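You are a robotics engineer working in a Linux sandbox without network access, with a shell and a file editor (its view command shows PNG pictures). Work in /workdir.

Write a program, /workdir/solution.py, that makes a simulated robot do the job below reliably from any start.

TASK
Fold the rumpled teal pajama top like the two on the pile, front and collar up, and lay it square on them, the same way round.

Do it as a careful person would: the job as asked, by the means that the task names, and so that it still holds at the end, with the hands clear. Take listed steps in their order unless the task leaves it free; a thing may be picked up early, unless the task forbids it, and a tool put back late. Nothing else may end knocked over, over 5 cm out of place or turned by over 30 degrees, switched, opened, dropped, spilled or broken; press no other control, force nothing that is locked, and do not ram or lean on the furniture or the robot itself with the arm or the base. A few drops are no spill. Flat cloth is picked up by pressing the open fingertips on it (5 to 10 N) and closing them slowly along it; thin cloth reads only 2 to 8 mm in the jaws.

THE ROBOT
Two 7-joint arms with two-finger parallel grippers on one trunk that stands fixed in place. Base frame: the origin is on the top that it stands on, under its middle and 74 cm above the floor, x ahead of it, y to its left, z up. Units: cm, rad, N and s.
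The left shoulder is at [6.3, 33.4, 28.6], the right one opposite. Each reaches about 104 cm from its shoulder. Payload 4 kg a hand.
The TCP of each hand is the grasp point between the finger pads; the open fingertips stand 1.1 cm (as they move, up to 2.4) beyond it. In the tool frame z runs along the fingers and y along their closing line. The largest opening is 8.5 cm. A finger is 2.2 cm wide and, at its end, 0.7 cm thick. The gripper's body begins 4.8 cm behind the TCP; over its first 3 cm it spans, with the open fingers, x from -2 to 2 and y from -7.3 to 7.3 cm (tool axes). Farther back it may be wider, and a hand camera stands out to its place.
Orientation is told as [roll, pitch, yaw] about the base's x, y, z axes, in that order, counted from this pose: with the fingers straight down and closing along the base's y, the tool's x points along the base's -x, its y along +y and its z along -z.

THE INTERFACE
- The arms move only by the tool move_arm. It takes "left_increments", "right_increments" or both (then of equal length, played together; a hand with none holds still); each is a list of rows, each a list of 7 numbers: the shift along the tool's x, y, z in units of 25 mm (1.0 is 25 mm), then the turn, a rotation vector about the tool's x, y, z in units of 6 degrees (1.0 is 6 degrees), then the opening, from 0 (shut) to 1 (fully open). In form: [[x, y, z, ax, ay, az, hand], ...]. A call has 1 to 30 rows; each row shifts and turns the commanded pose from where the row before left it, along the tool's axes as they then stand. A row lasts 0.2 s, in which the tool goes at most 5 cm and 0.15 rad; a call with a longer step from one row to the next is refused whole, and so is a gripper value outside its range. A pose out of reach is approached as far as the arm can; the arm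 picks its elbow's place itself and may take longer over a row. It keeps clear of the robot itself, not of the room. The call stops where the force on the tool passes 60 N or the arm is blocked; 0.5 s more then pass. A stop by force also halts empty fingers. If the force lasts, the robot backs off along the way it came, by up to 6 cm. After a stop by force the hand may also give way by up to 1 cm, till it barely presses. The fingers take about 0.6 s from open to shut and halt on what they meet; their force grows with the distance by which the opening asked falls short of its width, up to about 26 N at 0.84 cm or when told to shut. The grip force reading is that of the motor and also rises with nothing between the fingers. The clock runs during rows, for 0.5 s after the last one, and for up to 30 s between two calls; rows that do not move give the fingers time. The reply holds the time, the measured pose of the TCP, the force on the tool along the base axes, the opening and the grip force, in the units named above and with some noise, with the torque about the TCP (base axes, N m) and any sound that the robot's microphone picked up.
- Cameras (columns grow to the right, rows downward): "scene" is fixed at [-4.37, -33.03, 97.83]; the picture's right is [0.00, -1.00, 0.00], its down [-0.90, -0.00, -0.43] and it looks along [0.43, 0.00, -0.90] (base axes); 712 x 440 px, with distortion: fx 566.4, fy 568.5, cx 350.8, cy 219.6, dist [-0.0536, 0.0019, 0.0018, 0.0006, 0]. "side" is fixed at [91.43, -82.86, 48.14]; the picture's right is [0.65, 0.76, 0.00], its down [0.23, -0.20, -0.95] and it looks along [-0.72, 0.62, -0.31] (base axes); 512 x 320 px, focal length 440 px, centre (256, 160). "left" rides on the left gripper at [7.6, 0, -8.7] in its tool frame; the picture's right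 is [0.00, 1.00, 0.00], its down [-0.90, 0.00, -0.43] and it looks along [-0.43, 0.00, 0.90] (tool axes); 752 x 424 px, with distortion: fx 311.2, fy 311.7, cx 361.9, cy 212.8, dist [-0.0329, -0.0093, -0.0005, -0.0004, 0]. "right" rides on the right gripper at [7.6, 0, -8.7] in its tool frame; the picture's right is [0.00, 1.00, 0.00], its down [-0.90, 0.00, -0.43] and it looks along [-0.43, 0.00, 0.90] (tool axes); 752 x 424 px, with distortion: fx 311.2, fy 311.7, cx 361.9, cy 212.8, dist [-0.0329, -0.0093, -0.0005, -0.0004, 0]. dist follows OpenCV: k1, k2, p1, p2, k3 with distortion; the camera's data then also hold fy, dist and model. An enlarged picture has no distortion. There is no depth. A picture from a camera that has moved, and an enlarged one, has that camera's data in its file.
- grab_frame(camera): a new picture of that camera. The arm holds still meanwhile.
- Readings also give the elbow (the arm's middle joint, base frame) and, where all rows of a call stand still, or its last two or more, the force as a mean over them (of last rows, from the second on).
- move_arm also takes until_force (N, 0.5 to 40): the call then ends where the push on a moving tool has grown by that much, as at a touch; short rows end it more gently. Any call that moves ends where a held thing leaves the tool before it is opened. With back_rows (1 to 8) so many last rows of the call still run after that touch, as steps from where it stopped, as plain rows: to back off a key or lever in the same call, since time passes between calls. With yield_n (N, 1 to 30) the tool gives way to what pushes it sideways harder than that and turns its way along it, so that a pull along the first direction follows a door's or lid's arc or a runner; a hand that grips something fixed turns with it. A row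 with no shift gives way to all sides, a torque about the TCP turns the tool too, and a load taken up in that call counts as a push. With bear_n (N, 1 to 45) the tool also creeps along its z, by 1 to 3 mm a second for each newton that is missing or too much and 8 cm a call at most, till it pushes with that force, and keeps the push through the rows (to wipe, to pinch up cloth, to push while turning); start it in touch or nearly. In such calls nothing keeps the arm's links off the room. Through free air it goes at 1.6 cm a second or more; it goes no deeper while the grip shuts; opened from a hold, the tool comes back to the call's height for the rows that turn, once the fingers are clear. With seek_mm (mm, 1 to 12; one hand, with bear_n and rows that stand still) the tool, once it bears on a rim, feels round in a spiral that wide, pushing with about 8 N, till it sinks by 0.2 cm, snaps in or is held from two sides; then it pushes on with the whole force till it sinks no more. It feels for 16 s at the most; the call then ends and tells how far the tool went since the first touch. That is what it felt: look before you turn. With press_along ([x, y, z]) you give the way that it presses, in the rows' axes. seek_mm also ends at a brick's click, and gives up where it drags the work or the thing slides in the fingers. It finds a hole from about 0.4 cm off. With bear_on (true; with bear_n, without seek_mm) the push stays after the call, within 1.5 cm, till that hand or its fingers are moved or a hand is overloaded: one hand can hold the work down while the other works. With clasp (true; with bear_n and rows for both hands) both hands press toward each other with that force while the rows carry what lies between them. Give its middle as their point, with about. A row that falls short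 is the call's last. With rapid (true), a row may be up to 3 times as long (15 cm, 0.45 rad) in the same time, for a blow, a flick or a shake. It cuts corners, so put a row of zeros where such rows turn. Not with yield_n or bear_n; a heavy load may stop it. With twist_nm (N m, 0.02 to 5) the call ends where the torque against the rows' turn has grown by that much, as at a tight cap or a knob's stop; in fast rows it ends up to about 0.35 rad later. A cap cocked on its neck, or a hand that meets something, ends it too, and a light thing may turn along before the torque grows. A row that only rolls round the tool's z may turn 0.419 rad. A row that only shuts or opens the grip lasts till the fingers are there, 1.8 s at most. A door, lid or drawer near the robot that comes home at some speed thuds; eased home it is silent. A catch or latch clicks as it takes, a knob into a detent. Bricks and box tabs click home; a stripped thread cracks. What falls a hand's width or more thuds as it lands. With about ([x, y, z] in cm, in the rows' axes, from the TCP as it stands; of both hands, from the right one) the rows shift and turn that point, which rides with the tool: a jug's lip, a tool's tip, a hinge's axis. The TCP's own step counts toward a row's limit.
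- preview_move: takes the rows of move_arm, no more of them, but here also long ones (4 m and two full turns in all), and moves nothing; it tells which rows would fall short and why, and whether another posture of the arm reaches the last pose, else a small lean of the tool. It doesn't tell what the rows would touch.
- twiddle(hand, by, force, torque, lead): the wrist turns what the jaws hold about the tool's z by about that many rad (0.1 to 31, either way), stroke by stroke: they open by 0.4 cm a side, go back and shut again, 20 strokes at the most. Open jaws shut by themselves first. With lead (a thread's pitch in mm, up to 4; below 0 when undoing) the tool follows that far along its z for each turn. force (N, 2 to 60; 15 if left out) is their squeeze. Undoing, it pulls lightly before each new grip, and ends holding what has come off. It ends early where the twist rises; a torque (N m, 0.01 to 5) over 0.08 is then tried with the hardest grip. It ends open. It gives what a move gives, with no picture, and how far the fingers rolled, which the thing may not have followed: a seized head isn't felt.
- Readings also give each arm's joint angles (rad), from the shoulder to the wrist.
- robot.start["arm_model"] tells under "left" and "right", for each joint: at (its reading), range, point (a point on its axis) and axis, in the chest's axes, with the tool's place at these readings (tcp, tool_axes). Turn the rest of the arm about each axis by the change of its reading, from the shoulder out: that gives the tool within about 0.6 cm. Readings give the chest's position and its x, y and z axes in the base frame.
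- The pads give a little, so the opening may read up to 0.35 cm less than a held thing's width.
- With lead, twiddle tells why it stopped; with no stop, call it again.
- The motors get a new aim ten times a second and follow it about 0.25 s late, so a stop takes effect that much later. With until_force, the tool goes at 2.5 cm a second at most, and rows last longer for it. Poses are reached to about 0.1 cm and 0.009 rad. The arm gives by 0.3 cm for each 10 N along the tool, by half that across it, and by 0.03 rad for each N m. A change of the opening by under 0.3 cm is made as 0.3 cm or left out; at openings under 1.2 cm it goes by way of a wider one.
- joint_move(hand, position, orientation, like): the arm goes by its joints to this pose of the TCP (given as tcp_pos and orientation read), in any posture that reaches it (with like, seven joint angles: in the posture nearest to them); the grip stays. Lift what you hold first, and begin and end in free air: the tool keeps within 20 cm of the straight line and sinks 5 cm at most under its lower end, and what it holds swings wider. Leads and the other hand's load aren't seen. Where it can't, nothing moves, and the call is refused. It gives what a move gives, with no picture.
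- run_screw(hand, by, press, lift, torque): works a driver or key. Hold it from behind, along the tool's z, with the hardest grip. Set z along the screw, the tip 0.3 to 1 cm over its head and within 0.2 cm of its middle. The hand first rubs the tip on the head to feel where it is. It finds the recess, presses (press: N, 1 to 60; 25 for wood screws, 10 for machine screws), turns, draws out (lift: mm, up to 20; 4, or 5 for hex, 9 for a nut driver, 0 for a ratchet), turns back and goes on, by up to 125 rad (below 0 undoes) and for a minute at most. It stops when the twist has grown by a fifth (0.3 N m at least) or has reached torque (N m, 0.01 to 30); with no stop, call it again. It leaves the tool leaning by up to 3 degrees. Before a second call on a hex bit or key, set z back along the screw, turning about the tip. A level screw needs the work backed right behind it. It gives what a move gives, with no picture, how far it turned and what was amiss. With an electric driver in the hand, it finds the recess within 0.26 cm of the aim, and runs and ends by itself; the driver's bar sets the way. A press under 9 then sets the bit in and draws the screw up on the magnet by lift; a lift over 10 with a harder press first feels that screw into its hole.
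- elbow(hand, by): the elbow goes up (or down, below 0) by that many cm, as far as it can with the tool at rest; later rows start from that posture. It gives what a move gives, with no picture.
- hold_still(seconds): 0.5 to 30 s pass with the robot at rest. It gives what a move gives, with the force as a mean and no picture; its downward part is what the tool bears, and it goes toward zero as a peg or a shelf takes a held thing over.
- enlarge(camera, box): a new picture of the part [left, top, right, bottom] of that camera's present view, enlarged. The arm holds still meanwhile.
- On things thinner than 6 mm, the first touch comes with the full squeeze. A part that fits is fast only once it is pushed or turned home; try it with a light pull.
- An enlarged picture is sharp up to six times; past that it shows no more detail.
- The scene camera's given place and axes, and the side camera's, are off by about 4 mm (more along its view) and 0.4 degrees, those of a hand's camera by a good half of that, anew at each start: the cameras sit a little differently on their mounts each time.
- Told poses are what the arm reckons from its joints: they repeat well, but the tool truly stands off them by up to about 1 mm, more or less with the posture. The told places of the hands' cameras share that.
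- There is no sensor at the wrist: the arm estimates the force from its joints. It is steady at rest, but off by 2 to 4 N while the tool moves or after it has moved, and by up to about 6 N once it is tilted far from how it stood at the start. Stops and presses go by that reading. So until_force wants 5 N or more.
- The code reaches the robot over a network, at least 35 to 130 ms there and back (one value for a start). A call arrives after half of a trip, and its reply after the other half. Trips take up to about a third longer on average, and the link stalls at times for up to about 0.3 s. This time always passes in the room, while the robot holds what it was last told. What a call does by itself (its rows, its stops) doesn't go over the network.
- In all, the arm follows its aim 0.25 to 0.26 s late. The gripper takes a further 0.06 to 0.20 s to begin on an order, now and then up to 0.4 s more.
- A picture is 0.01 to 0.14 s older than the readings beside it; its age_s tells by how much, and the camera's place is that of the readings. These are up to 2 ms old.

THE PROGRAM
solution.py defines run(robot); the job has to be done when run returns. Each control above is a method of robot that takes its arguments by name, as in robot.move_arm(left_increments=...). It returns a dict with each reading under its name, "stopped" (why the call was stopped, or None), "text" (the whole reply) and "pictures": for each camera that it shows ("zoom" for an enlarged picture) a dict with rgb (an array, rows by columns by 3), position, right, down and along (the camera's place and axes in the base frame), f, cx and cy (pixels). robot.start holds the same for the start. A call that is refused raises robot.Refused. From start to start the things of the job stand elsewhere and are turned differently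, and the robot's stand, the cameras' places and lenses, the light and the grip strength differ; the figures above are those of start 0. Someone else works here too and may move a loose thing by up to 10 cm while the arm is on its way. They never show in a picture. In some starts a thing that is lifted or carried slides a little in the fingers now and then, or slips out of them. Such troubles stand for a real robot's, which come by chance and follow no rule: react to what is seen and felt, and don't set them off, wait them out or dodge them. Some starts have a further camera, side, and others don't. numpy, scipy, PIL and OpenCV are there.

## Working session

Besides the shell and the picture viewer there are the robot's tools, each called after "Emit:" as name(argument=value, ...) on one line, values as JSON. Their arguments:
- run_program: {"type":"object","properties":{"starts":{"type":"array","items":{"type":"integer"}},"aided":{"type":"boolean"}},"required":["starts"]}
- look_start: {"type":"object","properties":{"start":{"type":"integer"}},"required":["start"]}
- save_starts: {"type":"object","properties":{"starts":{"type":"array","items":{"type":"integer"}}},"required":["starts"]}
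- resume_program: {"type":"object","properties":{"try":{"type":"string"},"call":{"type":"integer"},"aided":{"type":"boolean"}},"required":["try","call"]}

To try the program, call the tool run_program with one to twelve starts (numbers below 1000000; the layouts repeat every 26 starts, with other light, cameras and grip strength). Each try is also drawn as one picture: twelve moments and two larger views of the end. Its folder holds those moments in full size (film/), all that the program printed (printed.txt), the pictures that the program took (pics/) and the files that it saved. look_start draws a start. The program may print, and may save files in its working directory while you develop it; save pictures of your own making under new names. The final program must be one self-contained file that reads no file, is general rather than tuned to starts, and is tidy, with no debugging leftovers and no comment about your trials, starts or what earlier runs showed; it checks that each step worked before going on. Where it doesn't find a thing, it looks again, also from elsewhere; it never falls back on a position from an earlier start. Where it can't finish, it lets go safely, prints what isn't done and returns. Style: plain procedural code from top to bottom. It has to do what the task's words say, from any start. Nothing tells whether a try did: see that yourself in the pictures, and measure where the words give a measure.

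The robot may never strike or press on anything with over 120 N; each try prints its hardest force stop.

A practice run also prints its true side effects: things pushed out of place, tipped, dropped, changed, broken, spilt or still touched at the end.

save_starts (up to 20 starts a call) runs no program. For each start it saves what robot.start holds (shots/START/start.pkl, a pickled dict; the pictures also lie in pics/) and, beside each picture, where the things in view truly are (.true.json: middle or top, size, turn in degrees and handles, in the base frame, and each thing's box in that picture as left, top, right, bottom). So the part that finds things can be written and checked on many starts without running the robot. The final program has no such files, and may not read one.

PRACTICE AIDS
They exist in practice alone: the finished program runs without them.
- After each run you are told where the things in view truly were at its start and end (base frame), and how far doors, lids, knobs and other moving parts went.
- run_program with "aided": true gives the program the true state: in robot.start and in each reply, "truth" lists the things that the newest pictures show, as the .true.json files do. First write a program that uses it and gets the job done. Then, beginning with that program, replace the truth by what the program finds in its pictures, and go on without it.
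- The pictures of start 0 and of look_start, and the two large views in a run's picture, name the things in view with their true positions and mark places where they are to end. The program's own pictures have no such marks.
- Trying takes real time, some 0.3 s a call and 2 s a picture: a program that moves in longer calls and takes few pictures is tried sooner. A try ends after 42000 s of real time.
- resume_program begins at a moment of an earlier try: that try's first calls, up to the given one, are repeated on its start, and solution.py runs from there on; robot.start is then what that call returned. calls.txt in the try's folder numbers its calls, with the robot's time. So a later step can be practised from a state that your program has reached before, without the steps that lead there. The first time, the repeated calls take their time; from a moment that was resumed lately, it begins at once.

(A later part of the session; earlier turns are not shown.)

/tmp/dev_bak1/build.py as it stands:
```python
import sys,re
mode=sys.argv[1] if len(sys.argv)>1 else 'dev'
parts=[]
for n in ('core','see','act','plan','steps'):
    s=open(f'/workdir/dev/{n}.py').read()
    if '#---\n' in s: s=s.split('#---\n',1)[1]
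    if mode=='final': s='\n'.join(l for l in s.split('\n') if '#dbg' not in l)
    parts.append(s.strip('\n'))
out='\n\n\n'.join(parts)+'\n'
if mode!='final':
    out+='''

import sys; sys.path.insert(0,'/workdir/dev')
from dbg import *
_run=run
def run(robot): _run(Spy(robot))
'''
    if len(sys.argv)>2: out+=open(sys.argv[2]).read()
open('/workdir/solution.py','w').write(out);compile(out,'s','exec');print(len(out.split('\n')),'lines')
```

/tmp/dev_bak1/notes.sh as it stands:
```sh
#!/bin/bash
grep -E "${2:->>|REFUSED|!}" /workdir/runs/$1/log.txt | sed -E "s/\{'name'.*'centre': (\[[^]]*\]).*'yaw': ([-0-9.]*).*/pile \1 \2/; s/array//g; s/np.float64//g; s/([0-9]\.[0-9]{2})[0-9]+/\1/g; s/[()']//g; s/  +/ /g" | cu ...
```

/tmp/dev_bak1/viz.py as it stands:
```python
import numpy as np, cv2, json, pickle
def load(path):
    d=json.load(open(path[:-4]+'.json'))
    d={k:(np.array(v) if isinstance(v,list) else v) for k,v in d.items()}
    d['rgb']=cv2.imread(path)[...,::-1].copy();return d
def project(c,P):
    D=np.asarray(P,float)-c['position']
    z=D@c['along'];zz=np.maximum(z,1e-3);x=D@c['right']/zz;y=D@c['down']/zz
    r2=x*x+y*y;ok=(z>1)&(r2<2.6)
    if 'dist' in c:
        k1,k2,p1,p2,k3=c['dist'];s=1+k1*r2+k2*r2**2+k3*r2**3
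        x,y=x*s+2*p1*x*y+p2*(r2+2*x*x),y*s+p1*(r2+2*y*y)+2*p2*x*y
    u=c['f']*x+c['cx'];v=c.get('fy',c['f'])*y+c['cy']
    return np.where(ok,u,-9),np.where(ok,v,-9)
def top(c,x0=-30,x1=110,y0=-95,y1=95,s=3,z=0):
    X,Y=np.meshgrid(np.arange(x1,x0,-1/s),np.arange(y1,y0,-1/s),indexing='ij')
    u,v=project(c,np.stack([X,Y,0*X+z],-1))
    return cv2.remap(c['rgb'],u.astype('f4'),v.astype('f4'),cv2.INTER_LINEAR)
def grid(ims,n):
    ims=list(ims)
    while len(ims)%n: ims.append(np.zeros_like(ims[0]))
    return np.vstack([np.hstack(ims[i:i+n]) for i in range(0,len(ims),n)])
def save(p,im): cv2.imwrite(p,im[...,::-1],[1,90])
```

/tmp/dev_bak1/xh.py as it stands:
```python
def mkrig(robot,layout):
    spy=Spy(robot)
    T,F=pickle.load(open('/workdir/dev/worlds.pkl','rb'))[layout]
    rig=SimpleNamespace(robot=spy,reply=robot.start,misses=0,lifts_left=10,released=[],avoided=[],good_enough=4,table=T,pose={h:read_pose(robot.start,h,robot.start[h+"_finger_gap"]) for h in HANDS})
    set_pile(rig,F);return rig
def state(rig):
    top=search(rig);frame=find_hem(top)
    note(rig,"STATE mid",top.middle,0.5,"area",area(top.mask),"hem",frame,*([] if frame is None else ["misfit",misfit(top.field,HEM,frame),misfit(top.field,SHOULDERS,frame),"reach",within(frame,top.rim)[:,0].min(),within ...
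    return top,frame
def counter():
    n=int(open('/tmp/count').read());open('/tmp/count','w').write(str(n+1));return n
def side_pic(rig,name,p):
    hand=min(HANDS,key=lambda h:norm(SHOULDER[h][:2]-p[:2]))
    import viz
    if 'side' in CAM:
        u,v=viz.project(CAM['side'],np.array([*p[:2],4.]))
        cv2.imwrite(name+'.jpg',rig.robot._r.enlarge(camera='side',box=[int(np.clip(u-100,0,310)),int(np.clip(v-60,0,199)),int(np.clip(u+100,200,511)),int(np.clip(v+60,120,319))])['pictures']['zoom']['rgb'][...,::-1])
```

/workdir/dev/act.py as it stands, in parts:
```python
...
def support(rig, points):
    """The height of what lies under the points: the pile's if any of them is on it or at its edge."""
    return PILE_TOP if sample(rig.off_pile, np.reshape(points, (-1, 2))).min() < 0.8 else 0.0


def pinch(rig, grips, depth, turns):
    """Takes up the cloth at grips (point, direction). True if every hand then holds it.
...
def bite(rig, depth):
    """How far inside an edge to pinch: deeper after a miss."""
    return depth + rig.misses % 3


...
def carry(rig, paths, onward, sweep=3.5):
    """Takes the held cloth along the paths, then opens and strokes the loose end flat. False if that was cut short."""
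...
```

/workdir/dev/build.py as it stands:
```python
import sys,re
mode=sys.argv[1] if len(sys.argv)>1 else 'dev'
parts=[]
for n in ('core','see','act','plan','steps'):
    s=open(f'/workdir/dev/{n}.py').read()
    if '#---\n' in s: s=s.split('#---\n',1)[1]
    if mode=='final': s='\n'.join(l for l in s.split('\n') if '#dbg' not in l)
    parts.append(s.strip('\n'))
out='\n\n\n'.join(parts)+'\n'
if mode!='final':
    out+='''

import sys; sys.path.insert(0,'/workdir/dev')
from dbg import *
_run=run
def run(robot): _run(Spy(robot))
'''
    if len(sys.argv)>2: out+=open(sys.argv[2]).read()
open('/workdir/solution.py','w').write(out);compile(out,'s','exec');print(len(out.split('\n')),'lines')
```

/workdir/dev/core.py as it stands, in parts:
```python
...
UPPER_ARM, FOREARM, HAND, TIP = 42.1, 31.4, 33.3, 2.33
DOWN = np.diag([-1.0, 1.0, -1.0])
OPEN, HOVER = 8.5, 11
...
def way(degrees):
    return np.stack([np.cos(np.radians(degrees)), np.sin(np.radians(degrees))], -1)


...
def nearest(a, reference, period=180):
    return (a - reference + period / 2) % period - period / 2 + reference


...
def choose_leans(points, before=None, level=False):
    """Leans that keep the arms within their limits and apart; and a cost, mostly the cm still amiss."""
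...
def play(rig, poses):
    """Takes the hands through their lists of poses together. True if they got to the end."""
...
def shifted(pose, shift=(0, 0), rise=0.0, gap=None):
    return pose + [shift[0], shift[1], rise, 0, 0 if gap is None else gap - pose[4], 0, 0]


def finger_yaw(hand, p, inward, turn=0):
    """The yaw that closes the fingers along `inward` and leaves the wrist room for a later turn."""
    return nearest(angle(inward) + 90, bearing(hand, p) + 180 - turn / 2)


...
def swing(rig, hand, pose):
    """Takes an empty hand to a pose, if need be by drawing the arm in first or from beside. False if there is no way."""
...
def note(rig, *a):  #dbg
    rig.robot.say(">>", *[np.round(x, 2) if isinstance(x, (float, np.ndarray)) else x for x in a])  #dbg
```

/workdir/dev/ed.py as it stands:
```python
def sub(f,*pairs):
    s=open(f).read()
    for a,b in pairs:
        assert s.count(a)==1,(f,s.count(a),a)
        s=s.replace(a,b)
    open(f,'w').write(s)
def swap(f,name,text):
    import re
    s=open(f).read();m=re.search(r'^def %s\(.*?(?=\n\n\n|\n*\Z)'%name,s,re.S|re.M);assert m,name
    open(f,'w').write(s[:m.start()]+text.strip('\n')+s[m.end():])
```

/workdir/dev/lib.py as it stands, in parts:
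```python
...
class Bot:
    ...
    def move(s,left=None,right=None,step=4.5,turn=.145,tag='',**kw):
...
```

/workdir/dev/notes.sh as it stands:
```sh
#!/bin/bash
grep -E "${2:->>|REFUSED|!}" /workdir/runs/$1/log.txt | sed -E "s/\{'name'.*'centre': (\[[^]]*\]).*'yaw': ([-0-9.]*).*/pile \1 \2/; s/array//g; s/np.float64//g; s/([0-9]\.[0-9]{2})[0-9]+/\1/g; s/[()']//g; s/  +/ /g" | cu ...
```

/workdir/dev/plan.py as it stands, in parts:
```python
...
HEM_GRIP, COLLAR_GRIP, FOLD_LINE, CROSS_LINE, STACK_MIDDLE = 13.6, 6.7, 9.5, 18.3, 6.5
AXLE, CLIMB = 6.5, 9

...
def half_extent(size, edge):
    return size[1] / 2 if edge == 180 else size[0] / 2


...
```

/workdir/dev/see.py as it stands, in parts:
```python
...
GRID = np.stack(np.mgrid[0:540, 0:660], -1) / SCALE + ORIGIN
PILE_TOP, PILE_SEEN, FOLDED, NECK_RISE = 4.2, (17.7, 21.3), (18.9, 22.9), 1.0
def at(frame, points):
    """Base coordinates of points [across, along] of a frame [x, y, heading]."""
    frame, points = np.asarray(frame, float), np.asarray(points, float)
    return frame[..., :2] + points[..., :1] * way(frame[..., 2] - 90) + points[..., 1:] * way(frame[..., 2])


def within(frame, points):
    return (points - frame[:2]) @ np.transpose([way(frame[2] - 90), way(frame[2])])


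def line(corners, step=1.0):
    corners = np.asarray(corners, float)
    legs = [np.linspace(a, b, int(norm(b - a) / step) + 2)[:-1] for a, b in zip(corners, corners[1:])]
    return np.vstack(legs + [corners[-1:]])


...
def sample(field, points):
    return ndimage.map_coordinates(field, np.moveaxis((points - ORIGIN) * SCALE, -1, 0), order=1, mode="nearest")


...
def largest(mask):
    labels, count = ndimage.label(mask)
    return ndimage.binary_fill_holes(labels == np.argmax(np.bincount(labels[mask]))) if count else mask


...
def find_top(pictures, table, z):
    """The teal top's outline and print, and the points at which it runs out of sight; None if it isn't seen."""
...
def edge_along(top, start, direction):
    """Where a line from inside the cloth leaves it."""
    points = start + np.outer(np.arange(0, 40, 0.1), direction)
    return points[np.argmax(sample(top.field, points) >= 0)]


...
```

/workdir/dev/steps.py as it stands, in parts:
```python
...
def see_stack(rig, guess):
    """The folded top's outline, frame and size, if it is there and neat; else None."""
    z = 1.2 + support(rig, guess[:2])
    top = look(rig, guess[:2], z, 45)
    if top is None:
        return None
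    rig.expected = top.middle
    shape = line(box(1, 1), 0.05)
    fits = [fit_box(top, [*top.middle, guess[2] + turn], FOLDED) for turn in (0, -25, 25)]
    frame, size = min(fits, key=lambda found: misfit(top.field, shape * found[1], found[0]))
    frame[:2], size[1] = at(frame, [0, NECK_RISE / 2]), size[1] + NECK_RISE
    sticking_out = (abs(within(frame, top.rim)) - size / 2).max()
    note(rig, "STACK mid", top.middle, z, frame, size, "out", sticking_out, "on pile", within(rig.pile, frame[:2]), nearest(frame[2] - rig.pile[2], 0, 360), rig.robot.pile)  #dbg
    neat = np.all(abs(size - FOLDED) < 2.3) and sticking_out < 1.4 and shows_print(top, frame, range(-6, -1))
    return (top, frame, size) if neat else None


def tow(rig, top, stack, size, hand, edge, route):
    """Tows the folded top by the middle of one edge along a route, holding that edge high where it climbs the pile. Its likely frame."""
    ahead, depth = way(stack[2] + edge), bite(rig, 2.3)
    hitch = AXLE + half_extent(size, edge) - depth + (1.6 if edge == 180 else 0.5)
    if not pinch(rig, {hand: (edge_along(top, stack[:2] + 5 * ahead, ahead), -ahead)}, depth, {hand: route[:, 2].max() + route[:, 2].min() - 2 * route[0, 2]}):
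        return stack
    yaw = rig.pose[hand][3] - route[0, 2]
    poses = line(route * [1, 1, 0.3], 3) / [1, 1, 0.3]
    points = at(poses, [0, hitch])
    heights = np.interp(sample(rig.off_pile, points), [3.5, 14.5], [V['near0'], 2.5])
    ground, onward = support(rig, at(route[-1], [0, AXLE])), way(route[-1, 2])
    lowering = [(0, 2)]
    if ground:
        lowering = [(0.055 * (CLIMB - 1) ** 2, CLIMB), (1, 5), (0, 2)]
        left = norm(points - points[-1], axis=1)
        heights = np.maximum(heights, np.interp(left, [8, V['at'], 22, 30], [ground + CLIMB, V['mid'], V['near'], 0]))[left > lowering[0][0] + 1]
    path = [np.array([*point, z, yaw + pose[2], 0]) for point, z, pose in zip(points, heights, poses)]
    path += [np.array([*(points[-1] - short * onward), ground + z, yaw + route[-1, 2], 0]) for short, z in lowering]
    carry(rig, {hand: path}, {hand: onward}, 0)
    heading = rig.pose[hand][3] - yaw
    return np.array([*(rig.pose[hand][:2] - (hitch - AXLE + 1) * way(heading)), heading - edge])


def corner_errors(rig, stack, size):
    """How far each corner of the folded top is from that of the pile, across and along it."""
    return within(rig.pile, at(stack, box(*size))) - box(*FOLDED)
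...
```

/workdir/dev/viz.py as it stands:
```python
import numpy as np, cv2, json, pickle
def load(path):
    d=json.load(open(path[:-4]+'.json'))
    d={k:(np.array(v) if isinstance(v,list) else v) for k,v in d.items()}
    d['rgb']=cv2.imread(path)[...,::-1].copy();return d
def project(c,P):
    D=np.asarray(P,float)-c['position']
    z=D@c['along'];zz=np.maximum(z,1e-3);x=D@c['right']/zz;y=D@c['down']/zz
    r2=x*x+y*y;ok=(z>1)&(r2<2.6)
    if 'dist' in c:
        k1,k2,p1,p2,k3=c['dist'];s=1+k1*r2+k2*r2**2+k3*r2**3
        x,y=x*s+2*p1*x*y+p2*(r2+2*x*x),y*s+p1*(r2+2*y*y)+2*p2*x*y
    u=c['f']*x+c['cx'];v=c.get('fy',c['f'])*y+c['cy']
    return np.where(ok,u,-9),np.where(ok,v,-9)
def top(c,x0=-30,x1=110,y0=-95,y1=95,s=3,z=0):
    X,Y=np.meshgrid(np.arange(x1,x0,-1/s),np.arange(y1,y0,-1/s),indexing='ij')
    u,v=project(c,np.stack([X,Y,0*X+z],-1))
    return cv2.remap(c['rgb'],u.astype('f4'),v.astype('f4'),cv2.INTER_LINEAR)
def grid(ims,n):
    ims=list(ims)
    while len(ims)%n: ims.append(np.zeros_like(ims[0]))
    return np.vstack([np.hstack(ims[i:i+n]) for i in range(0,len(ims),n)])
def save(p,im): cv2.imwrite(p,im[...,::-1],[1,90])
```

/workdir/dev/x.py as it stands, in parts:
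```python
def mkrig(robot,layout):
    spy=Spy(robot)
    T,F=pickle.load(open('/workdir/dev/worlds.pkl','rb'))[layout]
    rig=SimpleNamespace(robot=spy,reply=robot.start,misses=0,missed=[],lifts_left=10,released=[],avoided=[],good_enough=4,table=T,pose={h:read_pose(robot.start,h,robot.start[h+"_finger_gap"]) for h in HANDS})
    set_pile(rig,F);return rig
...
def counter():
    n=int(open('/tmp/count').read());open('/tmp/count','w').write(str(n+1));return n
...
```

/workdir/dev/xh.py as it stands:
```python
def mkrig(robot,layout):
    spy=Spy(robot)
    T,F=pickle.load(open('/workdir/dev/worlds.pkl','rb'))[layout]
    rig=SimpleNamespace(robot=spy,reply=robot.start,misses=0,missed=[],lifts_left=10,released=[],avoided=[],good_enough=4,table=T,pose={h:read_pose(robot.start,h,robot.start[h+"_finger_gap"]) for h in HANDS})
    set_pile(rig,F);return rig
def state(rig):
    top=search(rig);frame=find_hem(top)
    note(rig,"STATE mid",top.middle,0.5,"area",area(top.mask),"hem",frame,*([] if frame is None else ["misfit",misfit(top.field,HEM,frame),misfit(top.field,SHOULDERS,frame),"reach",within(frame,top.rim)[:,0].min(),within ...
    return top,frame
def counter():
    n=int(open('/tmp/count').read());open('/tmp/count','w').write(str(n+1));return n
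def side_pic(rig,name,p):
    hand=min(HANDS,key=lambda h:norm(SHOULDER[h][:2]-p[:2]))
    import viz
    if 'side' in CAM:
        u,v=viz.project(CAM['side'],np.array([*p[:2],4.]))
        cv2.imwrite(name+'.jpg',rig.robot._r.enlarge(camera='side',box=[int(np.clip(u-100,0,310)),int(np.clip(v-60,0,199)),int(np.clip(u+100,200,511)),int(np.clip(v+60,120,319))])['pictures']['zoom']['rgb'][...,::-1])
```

```bash
cd /workdir/dev; for r in 044 045 046 047; do ./notes.sh ${r}_start119; done; python3 seq.py 4 400 34 044_119 045_119 046_119 047_119; cut -c1-220 /workdir/runs/044_start119/log.txt | grep -v ">>"
```

```text
>> {near0: 9, near: 9, at: 15, mid: 11.1}
>> STACK mid [20.24 51.29] 1.2 [ 19.85 50.93 226.87] [20.54 23.42] out 0.25 on pile [-0.33 26.32] 0.87 pile [37.9, 70.1, 3.1] 136.0
>> 1.05 left 180 [ 15.41 46.19 406.87 15.41 46.19 413.18 16.44 47.57 413.18 16.44 47.57 413.18 17.48 48.95 413.18 17.48 48.95 406. 33.38 65.42 406. ]
>> STACK mid [36.72 71.12] 5.4 [ 36.52 70.94 217.2 ] [19.3 22.65] out 1.16 on pile [1.58 0.35] -8.8 pile [37.9, 70.1, 3.1] 136.0
>> {near0: 11, near: 13, at: 18, mid: 14.5}
>> STACK mid [20.24 51.29] 1.2 [ 19.84 50.92 226.8 ] [20.57 23.46] out 0.22 on pile [-0.34 26.34] 0.8 pile [37.9, 70.1, 3.1] 136.0
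>> 1.04 left 180 [ 15.4 46.18 406.8 15.4 46.18 413.09 16.44 47.57 413.09 16.44 47.57 413.09 17.48 48.95 413.09 17.48 48.95 406. 33.38 65.42 406. ]
>> STACK mid [37.09 71.03] 5.4 [ 36.81 70.94 219.51] [19.46 22.95] out 0.87 on pile [1.36 0.16] -6.49 pile [37.9, 70.1, 3.1] 136.0
>> {near0: 7, near: 7, at: 15, mid: 8, climb: 5}
>> STACK mid [20.24 51.29] 1.2 [ 19.84 50.92 226.8 ] [20.57 23.46] out 0.22 on pile [-0.34 26.34] 0.8 pile [37.9, 70.1, 3.1] 136.0
>> 1.04 left 180 [ 15.4 46.18 406.8 15.4 46.18 413.09 16.44 47.57 413.09 16.44 47.57 413.09 17.48 48.95 413.09 17.48 48.95 406. 33.38 65.42 406. ]
>> STACK mid [37.01 71.99] 5.4 [ 36.93 71.78 215.57] [19.44 21.48] out 0.95 on pile [ 1.86 -0.53] -10.43 pile [40.1, 72.4, 3.1] 136.0
>> {near0: 9, near: 12, at: 16, mid: 17, climb: 11}
>> STACK mid [20.24 51.29] 1.2 [ 19.84 50.92 226.8 ] [20.57 23.46] out 0.22 on pile [-0.34 26.34] 0.8 pile [37.9, 70.1, 3.1] 136.0
>> 1.04 left 180 [ 15.4 46.18 406.8 15.4 46.18 413.09 16.44 47.57 413.09 16.44 47.57 413.09 17.48 48.95 413.09 17.48 48.95 406. 33.38 65.42 406. ]
>> STACK mid [36.84 71.48] 5.4 [ 36.49 71.33 216.44] [18.78 22.95] out 0.99 on pile [1.87 0.09] -9.56 pile [37.9, 70.1, 3.1] 136.0
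#1 joint_move t=373.6 (+0.9, 0 rows) real 1s 
     l [18.31, 48.85, 35.03] [  -0.   10. -128.] F [0.4, -0.8, 0.8] gap 8.48 0.0 q [-1.  -0.4 -0.   2.  -0.   1.3  0. ]
#2 move_arm t=374.6 (+1.0, 2 rows) real 1s 
     l [18.29, 48.84, 35.04] [  -0.   10. -128.] F [0.4, -0.9, 0.8] gap 8.48 0.0 q [-1.  -0.4 -0.   2.  -0.   1.3  0. ]
#3 pic p01 left [[19.2, 44.7, 1.1], [13.4, 50.3, 1.2], [15.1, 50.7, 0.8], [19.9, 46.9, 0.5]] neck [10.8, 43.5, 0.2] open 0.33 top 3.4
#4 joint_move t=380.8 (+6.2, 0 rows) real 4s 
     l [27.48, 59.05, 13.36] [  0.  -0. -43.] F [1.7, -1.6, 0.4] gap 8.48 0.0 q [-1.1  0.3 -0.3  2.1  0.1  0.7 -1.6]
#5 move_arm t=382.5 (+1.7, 6 rows) real 8s 
     l [27.48, 59.07, 2.71] [  0.  -0. -43.] F [0.2, -0.9, 8.8] gap 3.04 0.7 q [-1.   0.6 -0.1  2.2  0.2  0.3 -1.7]
#6 move_arm t=383.4 (+0.9, 2 rows) real 11s 
     l [26.63, 58.19, 2.78] [  0.   0. -43.] F [2.3, 2.6, 10.9] gap 0.24 34.0 q [-1.   0.6 -0.1  2.3  0.2  0.3 -1.7]
#7 move_arm t=388.8 (+5.4, 24 rows) real 67s 
     l [46.2, 78.75, 19.51] [ -0.  -0. -44.] F [1.2, 0.3, -1.3] gap 4.56 0.1 q [-0.9  0.8 -0.2  1.   0.2  1.3 -1.6]
#8 joint_move t=394.2 (+5.4, 0 rows) real 5s 
     l [34.53, 66.25, 34.64] [   0.   15. -130.] F [1.8, -0.9, 1.0] gap 4.56 0.1 q [-1.   0.1 -0.2  1.6  0.   1.1 -0. ]
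#9 move_arm t=395.5 (+1.3, 2 rows) real 1s 
     l [34.53, 66.25, 34.63] [   0.   15. -131.] F [1.5, -0.9, 1.0] gap 8.53 0.0 q [-1.   0.1 -0.2  1.6  0.   1.1 -0. ]
#10 pic p02 left [[34.4, 64.4, 5.1], [29.6, 70.7, 5.2], [31.6, 70.8, 4.9], [35.6, 66.7, 4.7]] neck [26.9, 64.6, 4.0] open 0.29 top 8.4
```

View /tmp/a.jpg

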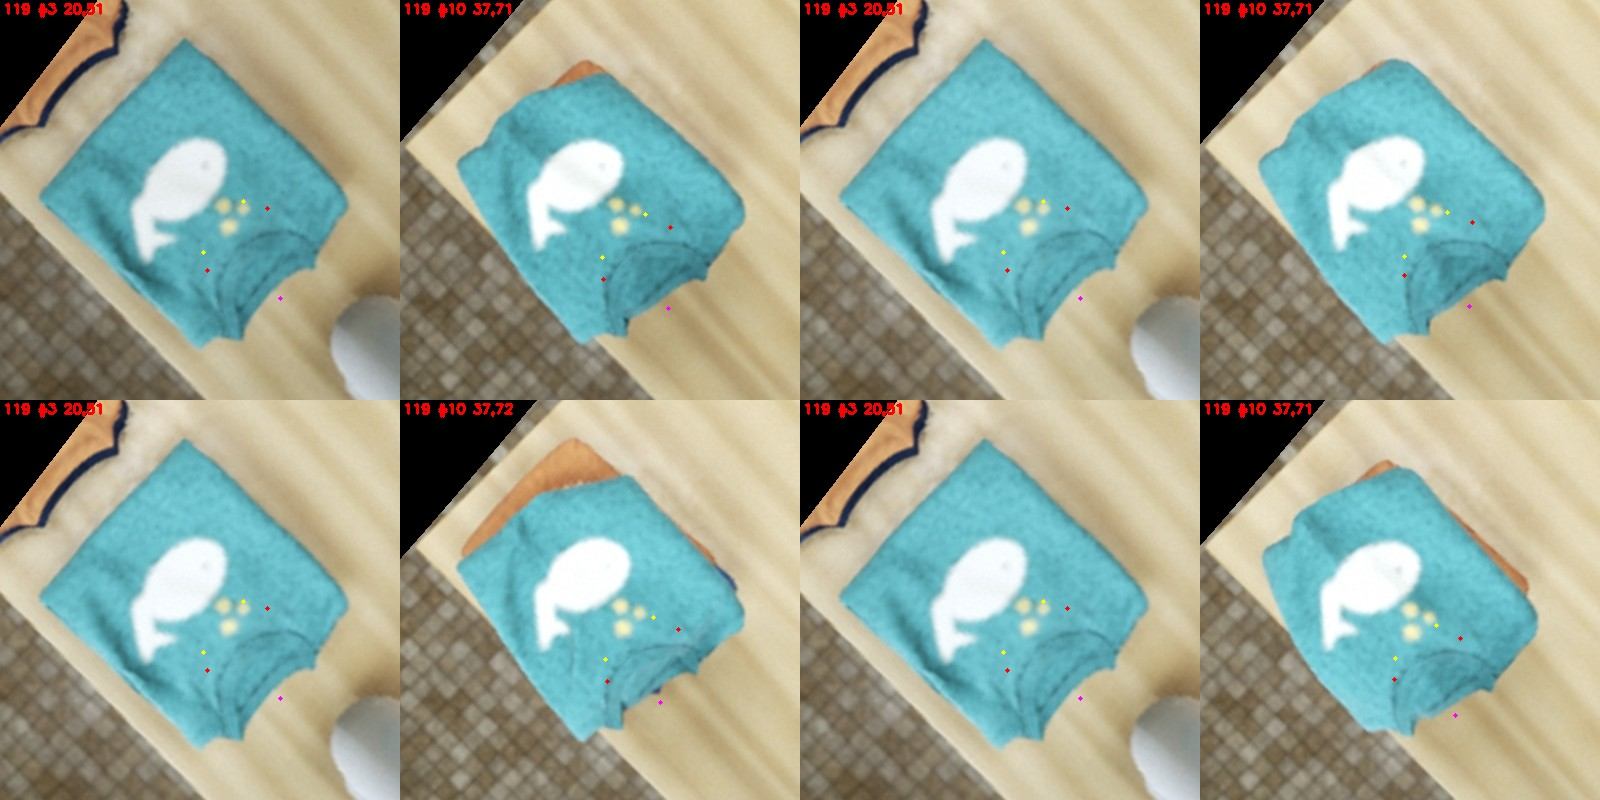

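```bash
cd /workdir/dev; for d in /workdir/runs/02[3-9]_* /workdir/runs/03*_* /workdir/runs/04[0-2]_*; do grep -H "STACK.* 5.4 " $d/log.txt | head -1 | sed -E 's/.*runs\/([0-9]*_start[0-9]*).*\] \[([^]]*)\] out ([0-9.]*) on pile (\[[^]]*\]) ([-0-9.]*).*/\1 \2 | \3 \4 \5/'; done
cat xh.py > x.py; cat >> x.py <<'EOF'
V=dict(near0=11,near=13,at=18,mid=14.5)
def final_pull(rig,top,stack,size,hand):
    turn=np.radians(nearest(rig.pile[2]-stack[2],0,360));move=within(np.array([0,0,stack[2]]),rig.pile[:2]-stack[:2])
    run=-move[1];offset=np.clip(9.2*move[0]/run+60*turn/run-DRIFT*turn,-5,5);note(rig,"pull",move,turn,offset)
    ahead=-way(stack[2]);edge=edge_along(top,at(stack,[offset,-5]),ahead)
    if pinch(rig,{hand:(edge,-ahead)},2.3,{hand:0}):
        end=at(rig.pile,within(stack,edge)+[0,0.7]);p=rig.pose[hand];yaw=p[3]+np.degrees(turn)
        carry(rig,{hand:[np.array([*(p[:2]*.6+end*.4),PILE_TOP+2,yaw,0]),np.array([*end,PILE_TOP+2,yaw,0])]},{hand:-way(rig.pile[2])},0)
def run(robot):
    global DRIFT
    n=counter();rig=mkrig(robot,15);DRIFT=0
    top,stack,size=see_stack(rig,np.array([20,51,226.]))
    if n==0:
        a=stack[:2]-AXLE*way(stack[2]+180);route=np.array([[*a,stack[2]+180],[*a,345],[*(a+38*way(345)),345]])
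        stack=tow(rig,top,stack,size,'left',180,route);note(rig,stack);see_stack(rig,stack)
    else:
        a=stack[:2]-AXLE*way(stack[2]+180);route=np.array([[*a,stack[2]+180],[*at(rig.pile,[0,AXLE+6]),rig.pile[2]+180]])
        stack=tow(rig,top,stack,size,'left',180,route);top,stack,size=see_stack(rig,stack)
        final_pull(rig,top,stack,size,'left');see_stack(rig,rig.pile)
EOF
sed -i 's/    return (top, frame, size) if neat else None/    return (top, frame, size) if neat or LAX else None/' steps.py; echo "LAX=True" >> x.py
echo 0 > /tmp/count; python3 build.py dev x.py
```

```text
023_start52 18.31 24.37 | 0.28 [-0.24 -0.58] -3.26
023_start55 18.94 23.97 | 0.49 [ 0.7 -0.8] -5.72
023_start58 19.52 23.6  | 0.33 [ 0.39 -1.05] 0.96
023_start64 17.7  23.67 | 0.67 [ 0.43 -0.26] -2.39
023_start68 17.29 23.5  | 0.72 [-0.32 -1.25] -2.24
023_start75 20.22 21.04 | 1.99 [-1.8   1.27] -5.49
037_start52 20.11 22.87 | 0.4 [ 0.28 -1.17] -5.02
038_start52 18.95 24.39 | 0.46 [ 0.56 -0.12] -7.29
039_start52 19.81 22.99 | 0.91 [-0.1   0.81] -0.82
040_start52 19.73 23.2  | 0.58 [-0.08  0.93] 0.38
041_start52 19.59 22.73 | 0.71 [-0.03  1.13] 0.96
042_start52 18.96 24.39 | 0.43 [0.72 0.13] -7.36
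1291 lines
```

Emit:
resume_program(try="043_start119", call=132, aided=true)

```text
start 119: the program ran to its end; ended at 398 s after 11 calls; force stops 0; side effects: none; picture: runs/048_start119/film.png
truly, at the start (base frame, cm): teal pajama top middle [60.5, 52.9, 2.2], its own corners (two of the hem, then the upper outer ends) [[61.6, 58.3, 0.3], [60.7, 52.2, 0.2], [53.6, 53.9, 0.1], [72.4, 49.6, 0.2]], the middle of its top edge [60.6, 47.1, 0.2], 22% lying open; folded pajama top middle [37.9, 70.1, 3.1], turned 136.0 degrees; folded pajama top middle [37.5, 69.4, 1.0], turned 134.0 degrees
truly, at the end (base frame, cm): teal pajama top middle [61.9, 37.2, 2.0], its own corners (two of the hem, then the upper outer ends) [[56.7, 34.5, 1.0], [56.0, 41.0, 1.1], [57.0, 39.8, 1.2], [57.4, 36.7, 1.3]], the middle of its top edge [49.9, 36.3, 0.2], 24% lying open
```

Emit:
resume_program(try="043_start119", call=132, aided=true)

```text
start 119: the program ran to its end; ended at 411 s after 17 calls; force stops 0; side effects: none; picture: runs/049_start119/film.png
truly, at the start (base frame, cm): teal pajama top middle [60.5, 52.9, 2.2], its own corners (two of the hem, then the upper outer ends) [[61.6, 58.3, 0.3], [60.7, 52.2, 0.2], [53.6, 53.9, 0.1], [72.4, 49.6, 0.2]], the middle of its top edge [60.6, 47.1, 0.2], 22% lying open; folded pajama top middle [37.9, 70.1, 3.1], turned 136.0 degrees; folded pajama top middle [37.5, 69.4, 1.0], turned 134.0 degrees
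truly, at the end (base frame, cm): teal pajama top middle [36.9, 70.2, 5.4], its own corners (two of the hem, then the upper outer ends) [[34.6, 63.3, 5.2], [29.5, 69.3, 5.1], [31.4, 69.6, 4.9], [35.6, 65.6, 4.7]], the middle of its top edge [26.5, 64.8, 4.2], 30% lying open; folded pajama top middle [37.9, 70.1, 3.1], turned 136.0 degrees; folded pajama top middle [37.5, 69.4, 1.0], turned 134.0 degrees
```

```bash
cd /workdir/dev; for r in 048 049; do ./notes.sh ${r}_start119; done; python3 seq.py 5 320 34 048_119 049_119
```

```text
>> STACK mid [20.24 51.29] 1.2 [ 19.84 50.92 226.8 ] [20.57 23.46] out 0.22 on pile [-0.34 26.34] 0.8 pile [37.9, 70.1, 3.1] 136.0
>> [ 58.38 34.66 165. ]
>> STACK mid [60.64 37.4 ] 1.2 [ 61.16 39.05 165.45] [11.77 23.03] out 7.31 on pile [-38.3 6.18] -60.55 pile [37.9, 70.1, 3.1] 136.0
>> STACK mid [20.24 51.29] 1.2 [ 19.85 50.92 226.82] [20.57 23.46] out 0.22 on pile [-0.34 26.34] 0.82 pile [37.9, 70.1, 3.1] 136.0
>> STACK mid [34.28 67.37] 5.4 [ 33.99 67.04 222.81] [18.65 20.56] out 0.68 on pile [0.69 4.92] -3.19 pile [37.9, 70.1, 3.1] 136.0
>> pull [-0.41 -4.95] 0.06 -0.09
>> STACK mid [37.07 70.51] 5.4 [ 36.74 70.2 220.54] [19.17 22.82] out 0.73 on pile [0.91 0.73] -5.46 pile [37.9, 70.1, 3.1] 136.0
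```

View /tmp/a.jpg

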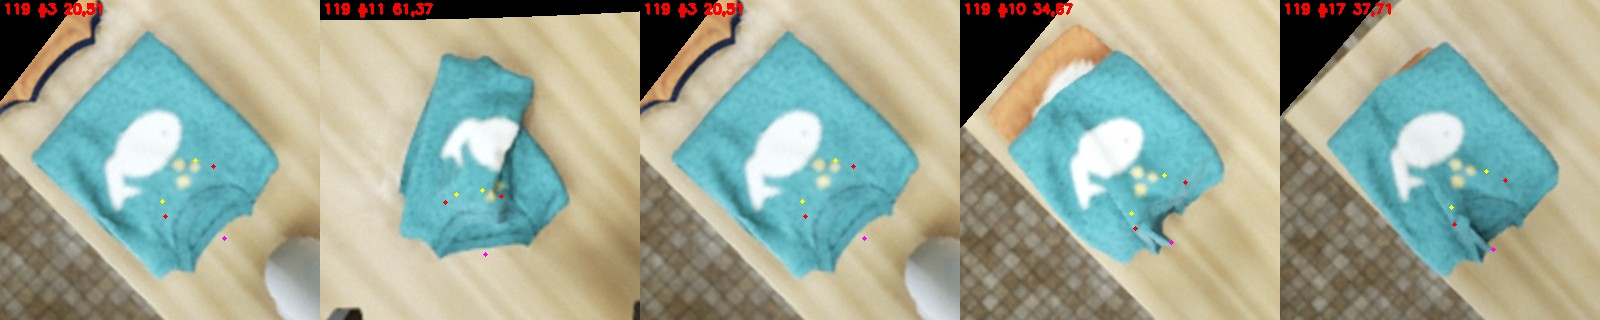

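```bash
cd /workdir/dev; cat > land.py <<'EOF'
import sys,glob,re,pickle
from steps import *
np.set_printoptions(suppress=True,linewidth=200,precision=1)
num=lambda s:np.array([float(x) for x in re.findall(r'-?[\d.]+',s)])
ALL=np.ones(GRID.shape[:2],bool)
for g in sys.argv[1:]:
  for d in sorted(glob.glob(f'/workdir/runs/{g}_start*')):
    prev=None;grip=None;edge=180
    for l in open(d+'/log.txt'):
        m=re.match(r'#(\d+) pic (p\d+) (\w+)',l)
        if m: pic=f'{d}/{m[2]}_{m[3]}.pkl'
        m=re.match(r'\s+([lr]) (\[.*?\]) \[(.*?)\] F (\[.*?\]) gap ([-\d.]+) ([\d.]+)',l)
        if m and float(m[5])<1.5 and grip is None:
            ax=Rotation.from_euler('xyz',num(m[3]),degrees=True).as_matrix()@DOWN;grip=num(m[2])+TIP*ax[:,2];gap=m[5];lean=ax[:2,2];hand=m[1]
        m=re.match(r'>> tow \S+ \w+ (\S+)',l)
        if m: edge=int(m[1])
        m=re.match(r'>> STACK mid \[.*?\] ([\d.]+) (\[.*?\]) (\[.*?\]) out (\S+) on pile (\[.*?\]) (\S+)',l)
        if m:
            z,fr,size=float(m[1]),num(m[2]),num(m[3])
            c,T=pickle.load(open(pic,'rb'));t=find_top([c],ALL,z)
            w=largest((t.white>0)&(t.field<-1.5));wh=within(fr,GRID[w]) if w.any() else np.zeros((1,2))
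            if z>4 and prev and prev[0]<4 and grip is not None:
                f0=prev[1];print(d[14:],hand,edge,'size',prev[2],'whale',prev[3],'neck',prev[4],'hem',prev[5],'grip',within(f0,grip[:2]),gap,'lean',np.degrees(within(np.array([0,0,f0[2]]),lean)).round(),'->',size,m[5],m[6],'out',m[4])
            prev=(z,fr,size,wh.mean(0),T and within(fr,np.array(T['neck'][:2])),T and within(fr,np.array(T['own_corners'])[:,:2])[:,0]);grip=None;edge=180
EOF
python3 land.py 023 037 038 039 040 041 044 2>&1 | cut -c1-230
```

```text
023_start52 r 180 size [18.9 24. ] whale [-0.7 -2.3] neck [-1.5 11.4] hem [-3.   5.1  5.8 -4.2] grip [ 0.1 -8.7] 0.39 lean [0. 0.] -> [18.3 24.4] [-0.24 -0.58] -3.26 out 0.28
023_start55 r 180 size [19.2 23.7] whale [-0.2 -3.6] neck [ 1.2 11.1] hem [-2.   3.6  1.1 -2.1] grip [ 0.1 -8.3] 0.38 lean [0. 0.] -> [18.9 24. ] [ 0.7 -0.8] -5.72 out 0.49
023_start58 l 180 size [20.7 23.4] whale [-0.8  2.2] neck [-1.  10.5] hem [-3.4  2.6  0.4 -9.7] grip [ 0.  -8.2] 0.59 lean [-15.  -0.] -> [19.5 23.6] [ 0.39 -1.05] 0.96 out 0.33
023_start64 l 180 size [18.8 23.6] whale [-0.8 -2.4] neck [-0.8 11.1] hem [ -3.6   4.4   2.4 -10. ] grip [-0.1 -9. ] 0.45 lean [0. 0.] -> [17.7 23.7] [ 0.43 -0.26] -2.39 out 0.67
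023_start68 r 180 size [17.5 23.6] whale [ 1.1 -2.6] neck [ 0.1 10.9] hem [-4.5  2.   6.2 -7.6] grip [ 0.1 -7.5] 0.67 lean [0. 0.] -> [17.3 23.5] [-0.32 -1.25] -2.24 out 0.72
023_start75 l -90 size [19.7 21.5] whale [-0.5 -4.3] neck [ 1.3 10.2] hem [-4.5  9.9  1.1 -5.6] grip [ 7.2 -0.3] 0.43 lean [0. 0.] -> [20.2 21. ] [-1.8   1.27] -5.49 out 1.99
037_start52 r 180 size [19.9 23.1] whale [-0.6 -3.3] neck [-1.4 10.8] hem [-3.2  4.   6.5  3. ] grip [ 0.1 -7.4] 0.39 lean [0. 0.] -> [20.1 22.9] [ 0.28 -1.17] -5.02 out 0.4
038_start52 r 180 size [19.4 24.2] whale [ 0.  -2.7] neck [ 0.7 11.2] hem [-3.6  5.6  4.5  0.8] grip [ 0.1 -9.1] 0.39 lean [0. 0.] -> [18.9 24.4] [ 0.56 -0.12] -7.29 out 0.46
039_start52 r 180 size [20.2 23.3] whale [-0.7 -2.8] neck [-1.3 10.6] hem [-3.1  3.7  6.6  2.6] grip [ 0.1 -8.7] 0.39 lean [0. 0.] -> [19.8 23. ] [-0.1   0.81] -0.82 out 0.91
040_start52 r 180 size [20.2 23.3] whale [-0.8 -2.8] neck [-1.3 10.6] hem [-3.1  3.7  6.6  2.6] grip [ 0.  -9.6] 0.36 lean [0. 0.] -> [19.7 23.2] [-0.08  0.93] 0.38 out 0.58
041_start52 r 180 size [20.2 23.3] whale [-0.8 -2.8] neck [-1.3 10.6] hem [-3.2  3.7  6.6  2.6] grip [ 0.1 -9.4] 0.31 lean [0. 0.] -> [19.6 22.7] [-0.03  1.13] 0.96 out 0.71
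044_start119 l 180 size [20.5 23.4] whale [ 0.6 -2.5] neck [ 1.5 11.6] hem [-3.8  4.3  3.3 -2.8] grip [ 0.  -9.9] 0.24 lean [0. 0.] -> [19.3 22.6] [1.58 0.35] -8.8 out 1.16
```

```bash
cd /workdir/dev; cat > /tmp/e.py <<'EOF'
from ed import *
swap('steps.py','tow','''
def tow(rig, top, stack, size, hand, edge, route):
    """Tows the folded top by the middle of one edge along a route, holding that edge high where it climbs the pile. Its likely frame."""
    ahead, depth = way(stack[2] + edge), bite(rig, 2.3)
    hitch = np.array([0, AXLE + half_extent(size, edge) - depth]) + ((SIDEWAYS, 1.6) if edge == 180 else (0, 0.5))
    grip = (edge_along(top, at(stack + [0, 0, edge], [hitch[0], 5]), ahead), -ahead)
    if not pinch(rig, {hand: grip}, depth, {hand: route[:, 2].max() + route[:, 2].min() - 2 * route[0, 2]}):
        return stack
    yaw = rig.pose[hand][3] - route[0, 2]
    poses = line(route * [1, 1, 0.3], 2) / [1, 1, 0.3]
    points = at(poses, hitch)
    heights = np.interp(sample(rig.off_pile, points), [2.5, 6], [PILE_TOP + 1.5, 2.5])
    ground, onward = support(rig, at(route[-1], [0, AXLE])), way(route[-1, 2])
    lowering = [(0, 2)]
    if ground:
        lowering = [(0.055 * (CLIMB - 1) ** 2, CLIMB), (1, 5), (0, 2)]
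        left = norm(points - points[-1], axis=1)
        rim = 2 * half_extent(FOLDED, edge) - 1
        heights = np.maximum(heights, np.interp(left, [8, rim - 4, rim, rim + 8], [ground + CLIMB, 14.5, 12.5, 2.5]))[left > lowering[0][0] + 1]
    path = [np.array([*point, z, yaw + pose[2], 0]) for point, z, pose in zip(points, heights, poses)]
    path += [np.array([*(points[-1] - short * onward), ground + z, yaw + route[-1, 2], 0]) for short, z in lowering]
    carry(rig, {hand: path}, {hand: onward}, 0)
    heading = rig.pose[hand][3] - yaw
    return np.array([*(rig.pose[hand][:2] - (hitch[1] - AXLE + 1) * way(heading)), heading - edge])
''')
sub('plan.py',("AXLE, CLIMB = 6.5, 9","AXLE, SIDEWAYS, CLIMB = 6.5, 0.6, 9"))
EOF
PYTHONPATH=. python3 /tmp/e.py
cat xh.py > x.py; cat >> x.py <<'EOF'
LAX=True
def run(robot):
    global SIDEWAYS
    n=counter();rig=mkrig(robot,15);SIDEWAYS=(.7,1.4)[n]
    top,stack,size=see_stack(rig,np.array([20,51,226.]))
    a=stack[:2]-AXLE*way(stack[2]+180);route=np.array([[*a,stack[2]+180],[*at(rig.pile,[0,AXLE]),rig.pile[2]+180]])
    stack=tow(rig,top,stack,size,'left',180,route);see_stack(rig,stack)
EOF
echo 0 > /tmp/count; python3 build.py dev x.py
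```

```text
1280 lines
```

Emit:
resume_program(try="043_start119", call=132, aided=true)

```text
start 119: the program ran to its end; ended at 395 s after 10 calls; force stops 0; side effects: none; picture: runs/050_start119/film.png
truly, at the start (base frame, cm): teal pajama top middle [60.5, 52.9, 2.2], its own corners (two of the hem, then the upper outer ends) [[61.6, 58.3, 0.3], [60.7, 52.2, 0.2], [53.6, 53.9, 0.1], [72.4, 49.6, 0.2]], the middle of its top edge [60.6, 47.1, 0.2], 22% lying open; folded pajama top middle [37.9, 70.1, 3.1], turned 136.0 degrees; folded pajama top middle [37.5, 69.4, 1.0], turned 134.0 degrees
truly, at the end (base frame, cm): teal pajama top middle [37.8, 70.5, 5.5], its own corners (two of the hem, then the upper outer ends) [[35.9, 63.4, 5.2], [30.3, 69.3, 5.3], [32.1, 69.5, 4.9], [36.6, 66.0, 4.7]], the middle of its top edge [27.7, 63.7, 3.8], 30% lying open; folded pajama top middle [37.9, 70.1, 3.1], turned 136.0 degrees; folded pajama top middle [37.5, 69.4, 1.0], turned 134.0 degrees
```

Emit:
resume_program(try="043_start119", call=132, aided=true)

```text
start 119: the program ran to its end; ended at 395 s after 10 calls; force stops 0; side effects: none; picture: runs/051_start119/film.png
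truly, at the start (base frame, cm): teal pajama top middle [60.5, 52.9, 2.2], its own corners (two of the hem, then the upper outer ends) [[61.6, 58.3, 0.3], [60.7, 52.2, 0.2], [53.6, 53.9, 0.1], [72.4, 49.6, 0.2]], the middle of its top edge [60.6, 47.1, 0.2], 22% lying open; folded pajama top middle [37.9, 70.1, 3.1], turned 136.0 degrees; folded pajama top middle [37.5, 69.4, 1.0], turned 134.0 degrees
truly, at the end (base frame, cm): teal pajama top middle [38.6, 70.0, 5.5], its own corners (two of the hem, then the upper outer ends) [[37.0, 63.0, 5.1], [31.0, 68.4, 5.1], [32.9, 68.8, 4.9], [37.5, 65.5, 4.6]], the middle of its top edge [29.1, 62.4, 5.1], 29% lying open; folded pajama top middle [37.9, 70.1, 3.1], turned 136.0 degrees; folded pajama top middle [37.5, 69.4, 1.0], turned 134.0 degrees
```

```bash
cd /workdir/dev; python3 land.py 050 051; python3 seq.py 4 400 34 050_119 051_119
```

```text
050_start119 l 180 size [20.6 23.5] whale [ 0.6 -2.5] neck [ 1.5 11.6] hem [-3.8  4.3  3.3 -2.8] grip [ -0.7 -10. ] 0.2 lean [0. 0.] -> [19.  23.1] [0.52 0.27] -3.74 out 0.85
051_start119 l 180 size [20.6 23.5] whale [ 0.6 -2.5] neck [ 1.5 11.6] hem [-3.8  4.3  3.3 -2.8] grip [-1.4 -9.8] 0.24 lean [0. 0.] -> [19.  22.9] [-0.35  0.14] 1.57 out 0.96
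```

View /tmp/a.jpg

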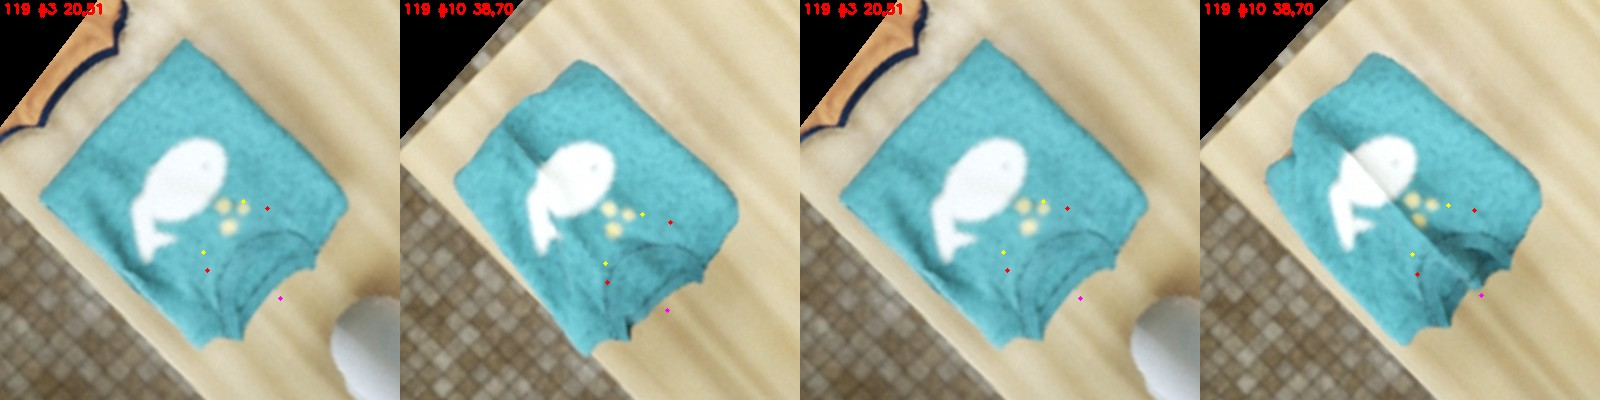

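```bash
cd /workdir/dev; for d in /workdir/runs/023_start{52,55,58,64,68} /workdir/runs/0{39,40,41,44,45,47,50,51}_*; do echo -n "${d:14} "; grep " pic " $d/log.txt | tail -1 | sed 's/.*open//'; done
sed -i "s/prev=(z,fr,size,wh.mean(0),/prev=(z,fr,size,within(fr,fit(t.field,SHOULDERS[abs(SHOULDERS[:,0])<8]-[0,42.5],[*at(fr,[0,size[1]\/2]),fr[2]])[:2]),/" land.py; python3 land.py 023 037 038 039 044 | cut -c1-85
cat xh.py > x.py; cat >> x.py <<'EOF'
LAX=True
def pat(rig,hand,z,gap,spread):
    points=[np.array([*at(rig.pile,[0,b]),PILE_TOP+z,finger_yaw(hand,rig.pile,way(rig.pile[2]+90)),gap]) for b in (-6.5,0,6.5)]
    lean=choose_leans({hand:points[0]},level=True)[0][hand];poses=[np.array([*p,*lean]) for p in points]
    swing(rig,hand,shifted(poses[0],rise=HOVER))
    play(rig,{hand:[shifted(p,rise=r,gap=g) for p in poses for r,g in ((4,gap),(4,gap),(1.5,gap),(0,gap),(0,gap),(0,gap+spread),(0,gap+spread),(4,gap+spread))]+[shifted(poses[-1],rise=HOVER)]})
def run(robot):
    global SIDEWAYS
    n=counter();rig=mkrig(robot,15);SIDEWAYS=1.4
    top,stack,size=see_stack(rig,np.array([20,51,226.]))
    a=stack[:2]-AXLE*way(stack[2]+180);route=np.array([[*a,stack[2]+180],[*at(rig.pile,[0,AXLE]),rig.pile[2]+180]])
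    stack=tow(rig,top,stack,size,'left',180,route);see_stack(rig,stack)
    pat(rig,'left',1.0,3,0);see_stack(rig,stack)
    pat(rig,'left',0.8,3,3);see_stack(rig,stack)
EOF
echo 0 > /tmp/count; python3 build.py dev x.py
```

```text
023_start52  0.29 top 8.6
023_start55  0.3 top 10.1
023_start58  0.31 top 10.0
023_start64  0.29 top 7.8
023_start68  0.28 top 9.0
039_start52  0.29 top 7.8
040_start52  0.3 top 7.8
041_start52  0.29 top 7.6
044_start119  0.29 top 8.4
045_start119  0.3 top 8.0
047_start119  0.29 top 8.0
050_start119  0.3 top 8.0
051_start119  0.29 top 8.2
023_start52 r 180 size [18.9 24. ] whale [-0.7 11.8] neck [-1.5 11.4] hem [-3.   5.1 
023_start55 r 180 size [19.2 23.7] whale [ 1.5 11.6] neck [ 1.2 11.1] hem [-2.   3.6 
023_start58 l 180 size [20.7 23.4] whale [-1.  73.5] neck [-1.  10.5] hem [-3.4  2.6 
023_start64 l 180 size [18.8 23.6] whale [-0.5 11.6] neck [-0.8 11.1] hem [ -3.6   4.
023_start68 r 180 size [17.5 23.6] whale [ 0.3 11.5] neck [ 0.1 10.9] hem [-4.5  2.  
023_start75 l -90 size [19.7 21.5] whale [ 1.6 10.6] neck [ 1.3 10.2] hem [-4.5  9.9 
037_start52 r 180 size [19.9 23.1] whale [-0.4 11.4] neck [-1.4 10.8] hem [-3.2  4.  
038_start52 r 180 size [19.4 24.2] whale [ 1.3 11.8] neck [ 0.7 11.2] hem [-3.6  5.6 
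039_start52 r 180 size [20.2 23.3] whale [ 0.  11.5] neck [-1.3 10.6] hem [-3.1  3.7 
044_start119 l 180 size [20.5 23.4] whale [ 1.3 11.5] neck [ 1.5 11.6] hem [-3.8  4.3
1287 lines
```

Emit:
resume_program(try="043_start119", call=132, aided=true)

```text
start 119: the program ran to its end; ended at 423 s after 20 calls; force stops 0; side effects: none; picture: runs/052_start119/film.png
truly, at the start (base frame, cm): teal pajama top middle [60.5, 52.9, 2.2], its own corners (two of the hem, then the upper outer ends) [[61.6, 58.3, 0.3], [60.7, 52.2, 0.2], [53.6, 53.9, 0.1], [72.4, 49.6, 0.2]], the middle of its top edge [60.6, 47.1, 0.2], 22% lying open; folded pajama top middle [37.9, 70.1, 3.1], turned 136.0 degrees; folded pajama top middle [37.5, 69.4, 1.0], turned 134.0 degrees
truly, at the end (base frame, cm): teal pajama top middle [38.6, 69.2, 5.3], its own corners (two of the hem, then the upper outer ends) [[37.8, 62.3, 5.1], [31.1, 67.4, 5.1], [33.4, 67.5, 4.8], [38.0, 64.7, 4.7]], the middle of its top edge [29.8, 61.1, 3.0], 31% lying open; folded pajama top middle [37.9, 70.1, 3.1], turned 136.0 degrees; folded pajama top middle [37.5, 69.4, 1.0], turned 134.0 degrees
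```

```bash
cd /workdir/dev; ./notes.sh 052_start119; grep " pic " /workdir/runs/052_start119/log.txt | sed 's/.*neck//'; python3 seq.py 4 400 34 052_119
```

```text
>> STACK mid [20.24 51.29] 1.2 [ 19.84 50.92 226.8 ] [20.57 23.46] out 0.22 on pile [-0.34 26.34] 0.8 pile [37.9, 70.1, 3.1] 136.0
>> STACK mid [38.59 69.23] 5.4 [ 38.32 69.1 230.44] [19.14 22.69] out 1.09 on pile [-1. 0.43] 4.44 pile [37.9, 70.1, 3.1] 136.0
>> STACK mid [38.52 69.17] 5.4 [ 38.33 69.02 230.7 ] [19.2 22.7] out 0.91 on pile [-1.06 0.48] 4.7 pile [37.9, 70.1, 3.1] 136.0
>> STACK mid [38.45 69.18] 5.4 [ 38.25 69.09 229.46] [19.58 22.69] out 0.56 on pile [-0.95 0.48] 3.46 pile [37.9, 70.1, 3.1] 136.0
 [10.8, 43.5, 0.2] open 0.33 top 3.4
 [29.9, 61.2, 3.0] open 0.29 top 8.2
 [29.8, 61.2, 2.9] open 0.3 top 7.8
 [29.8, 61.1, 3.0] open 0.31 top 7.7
```

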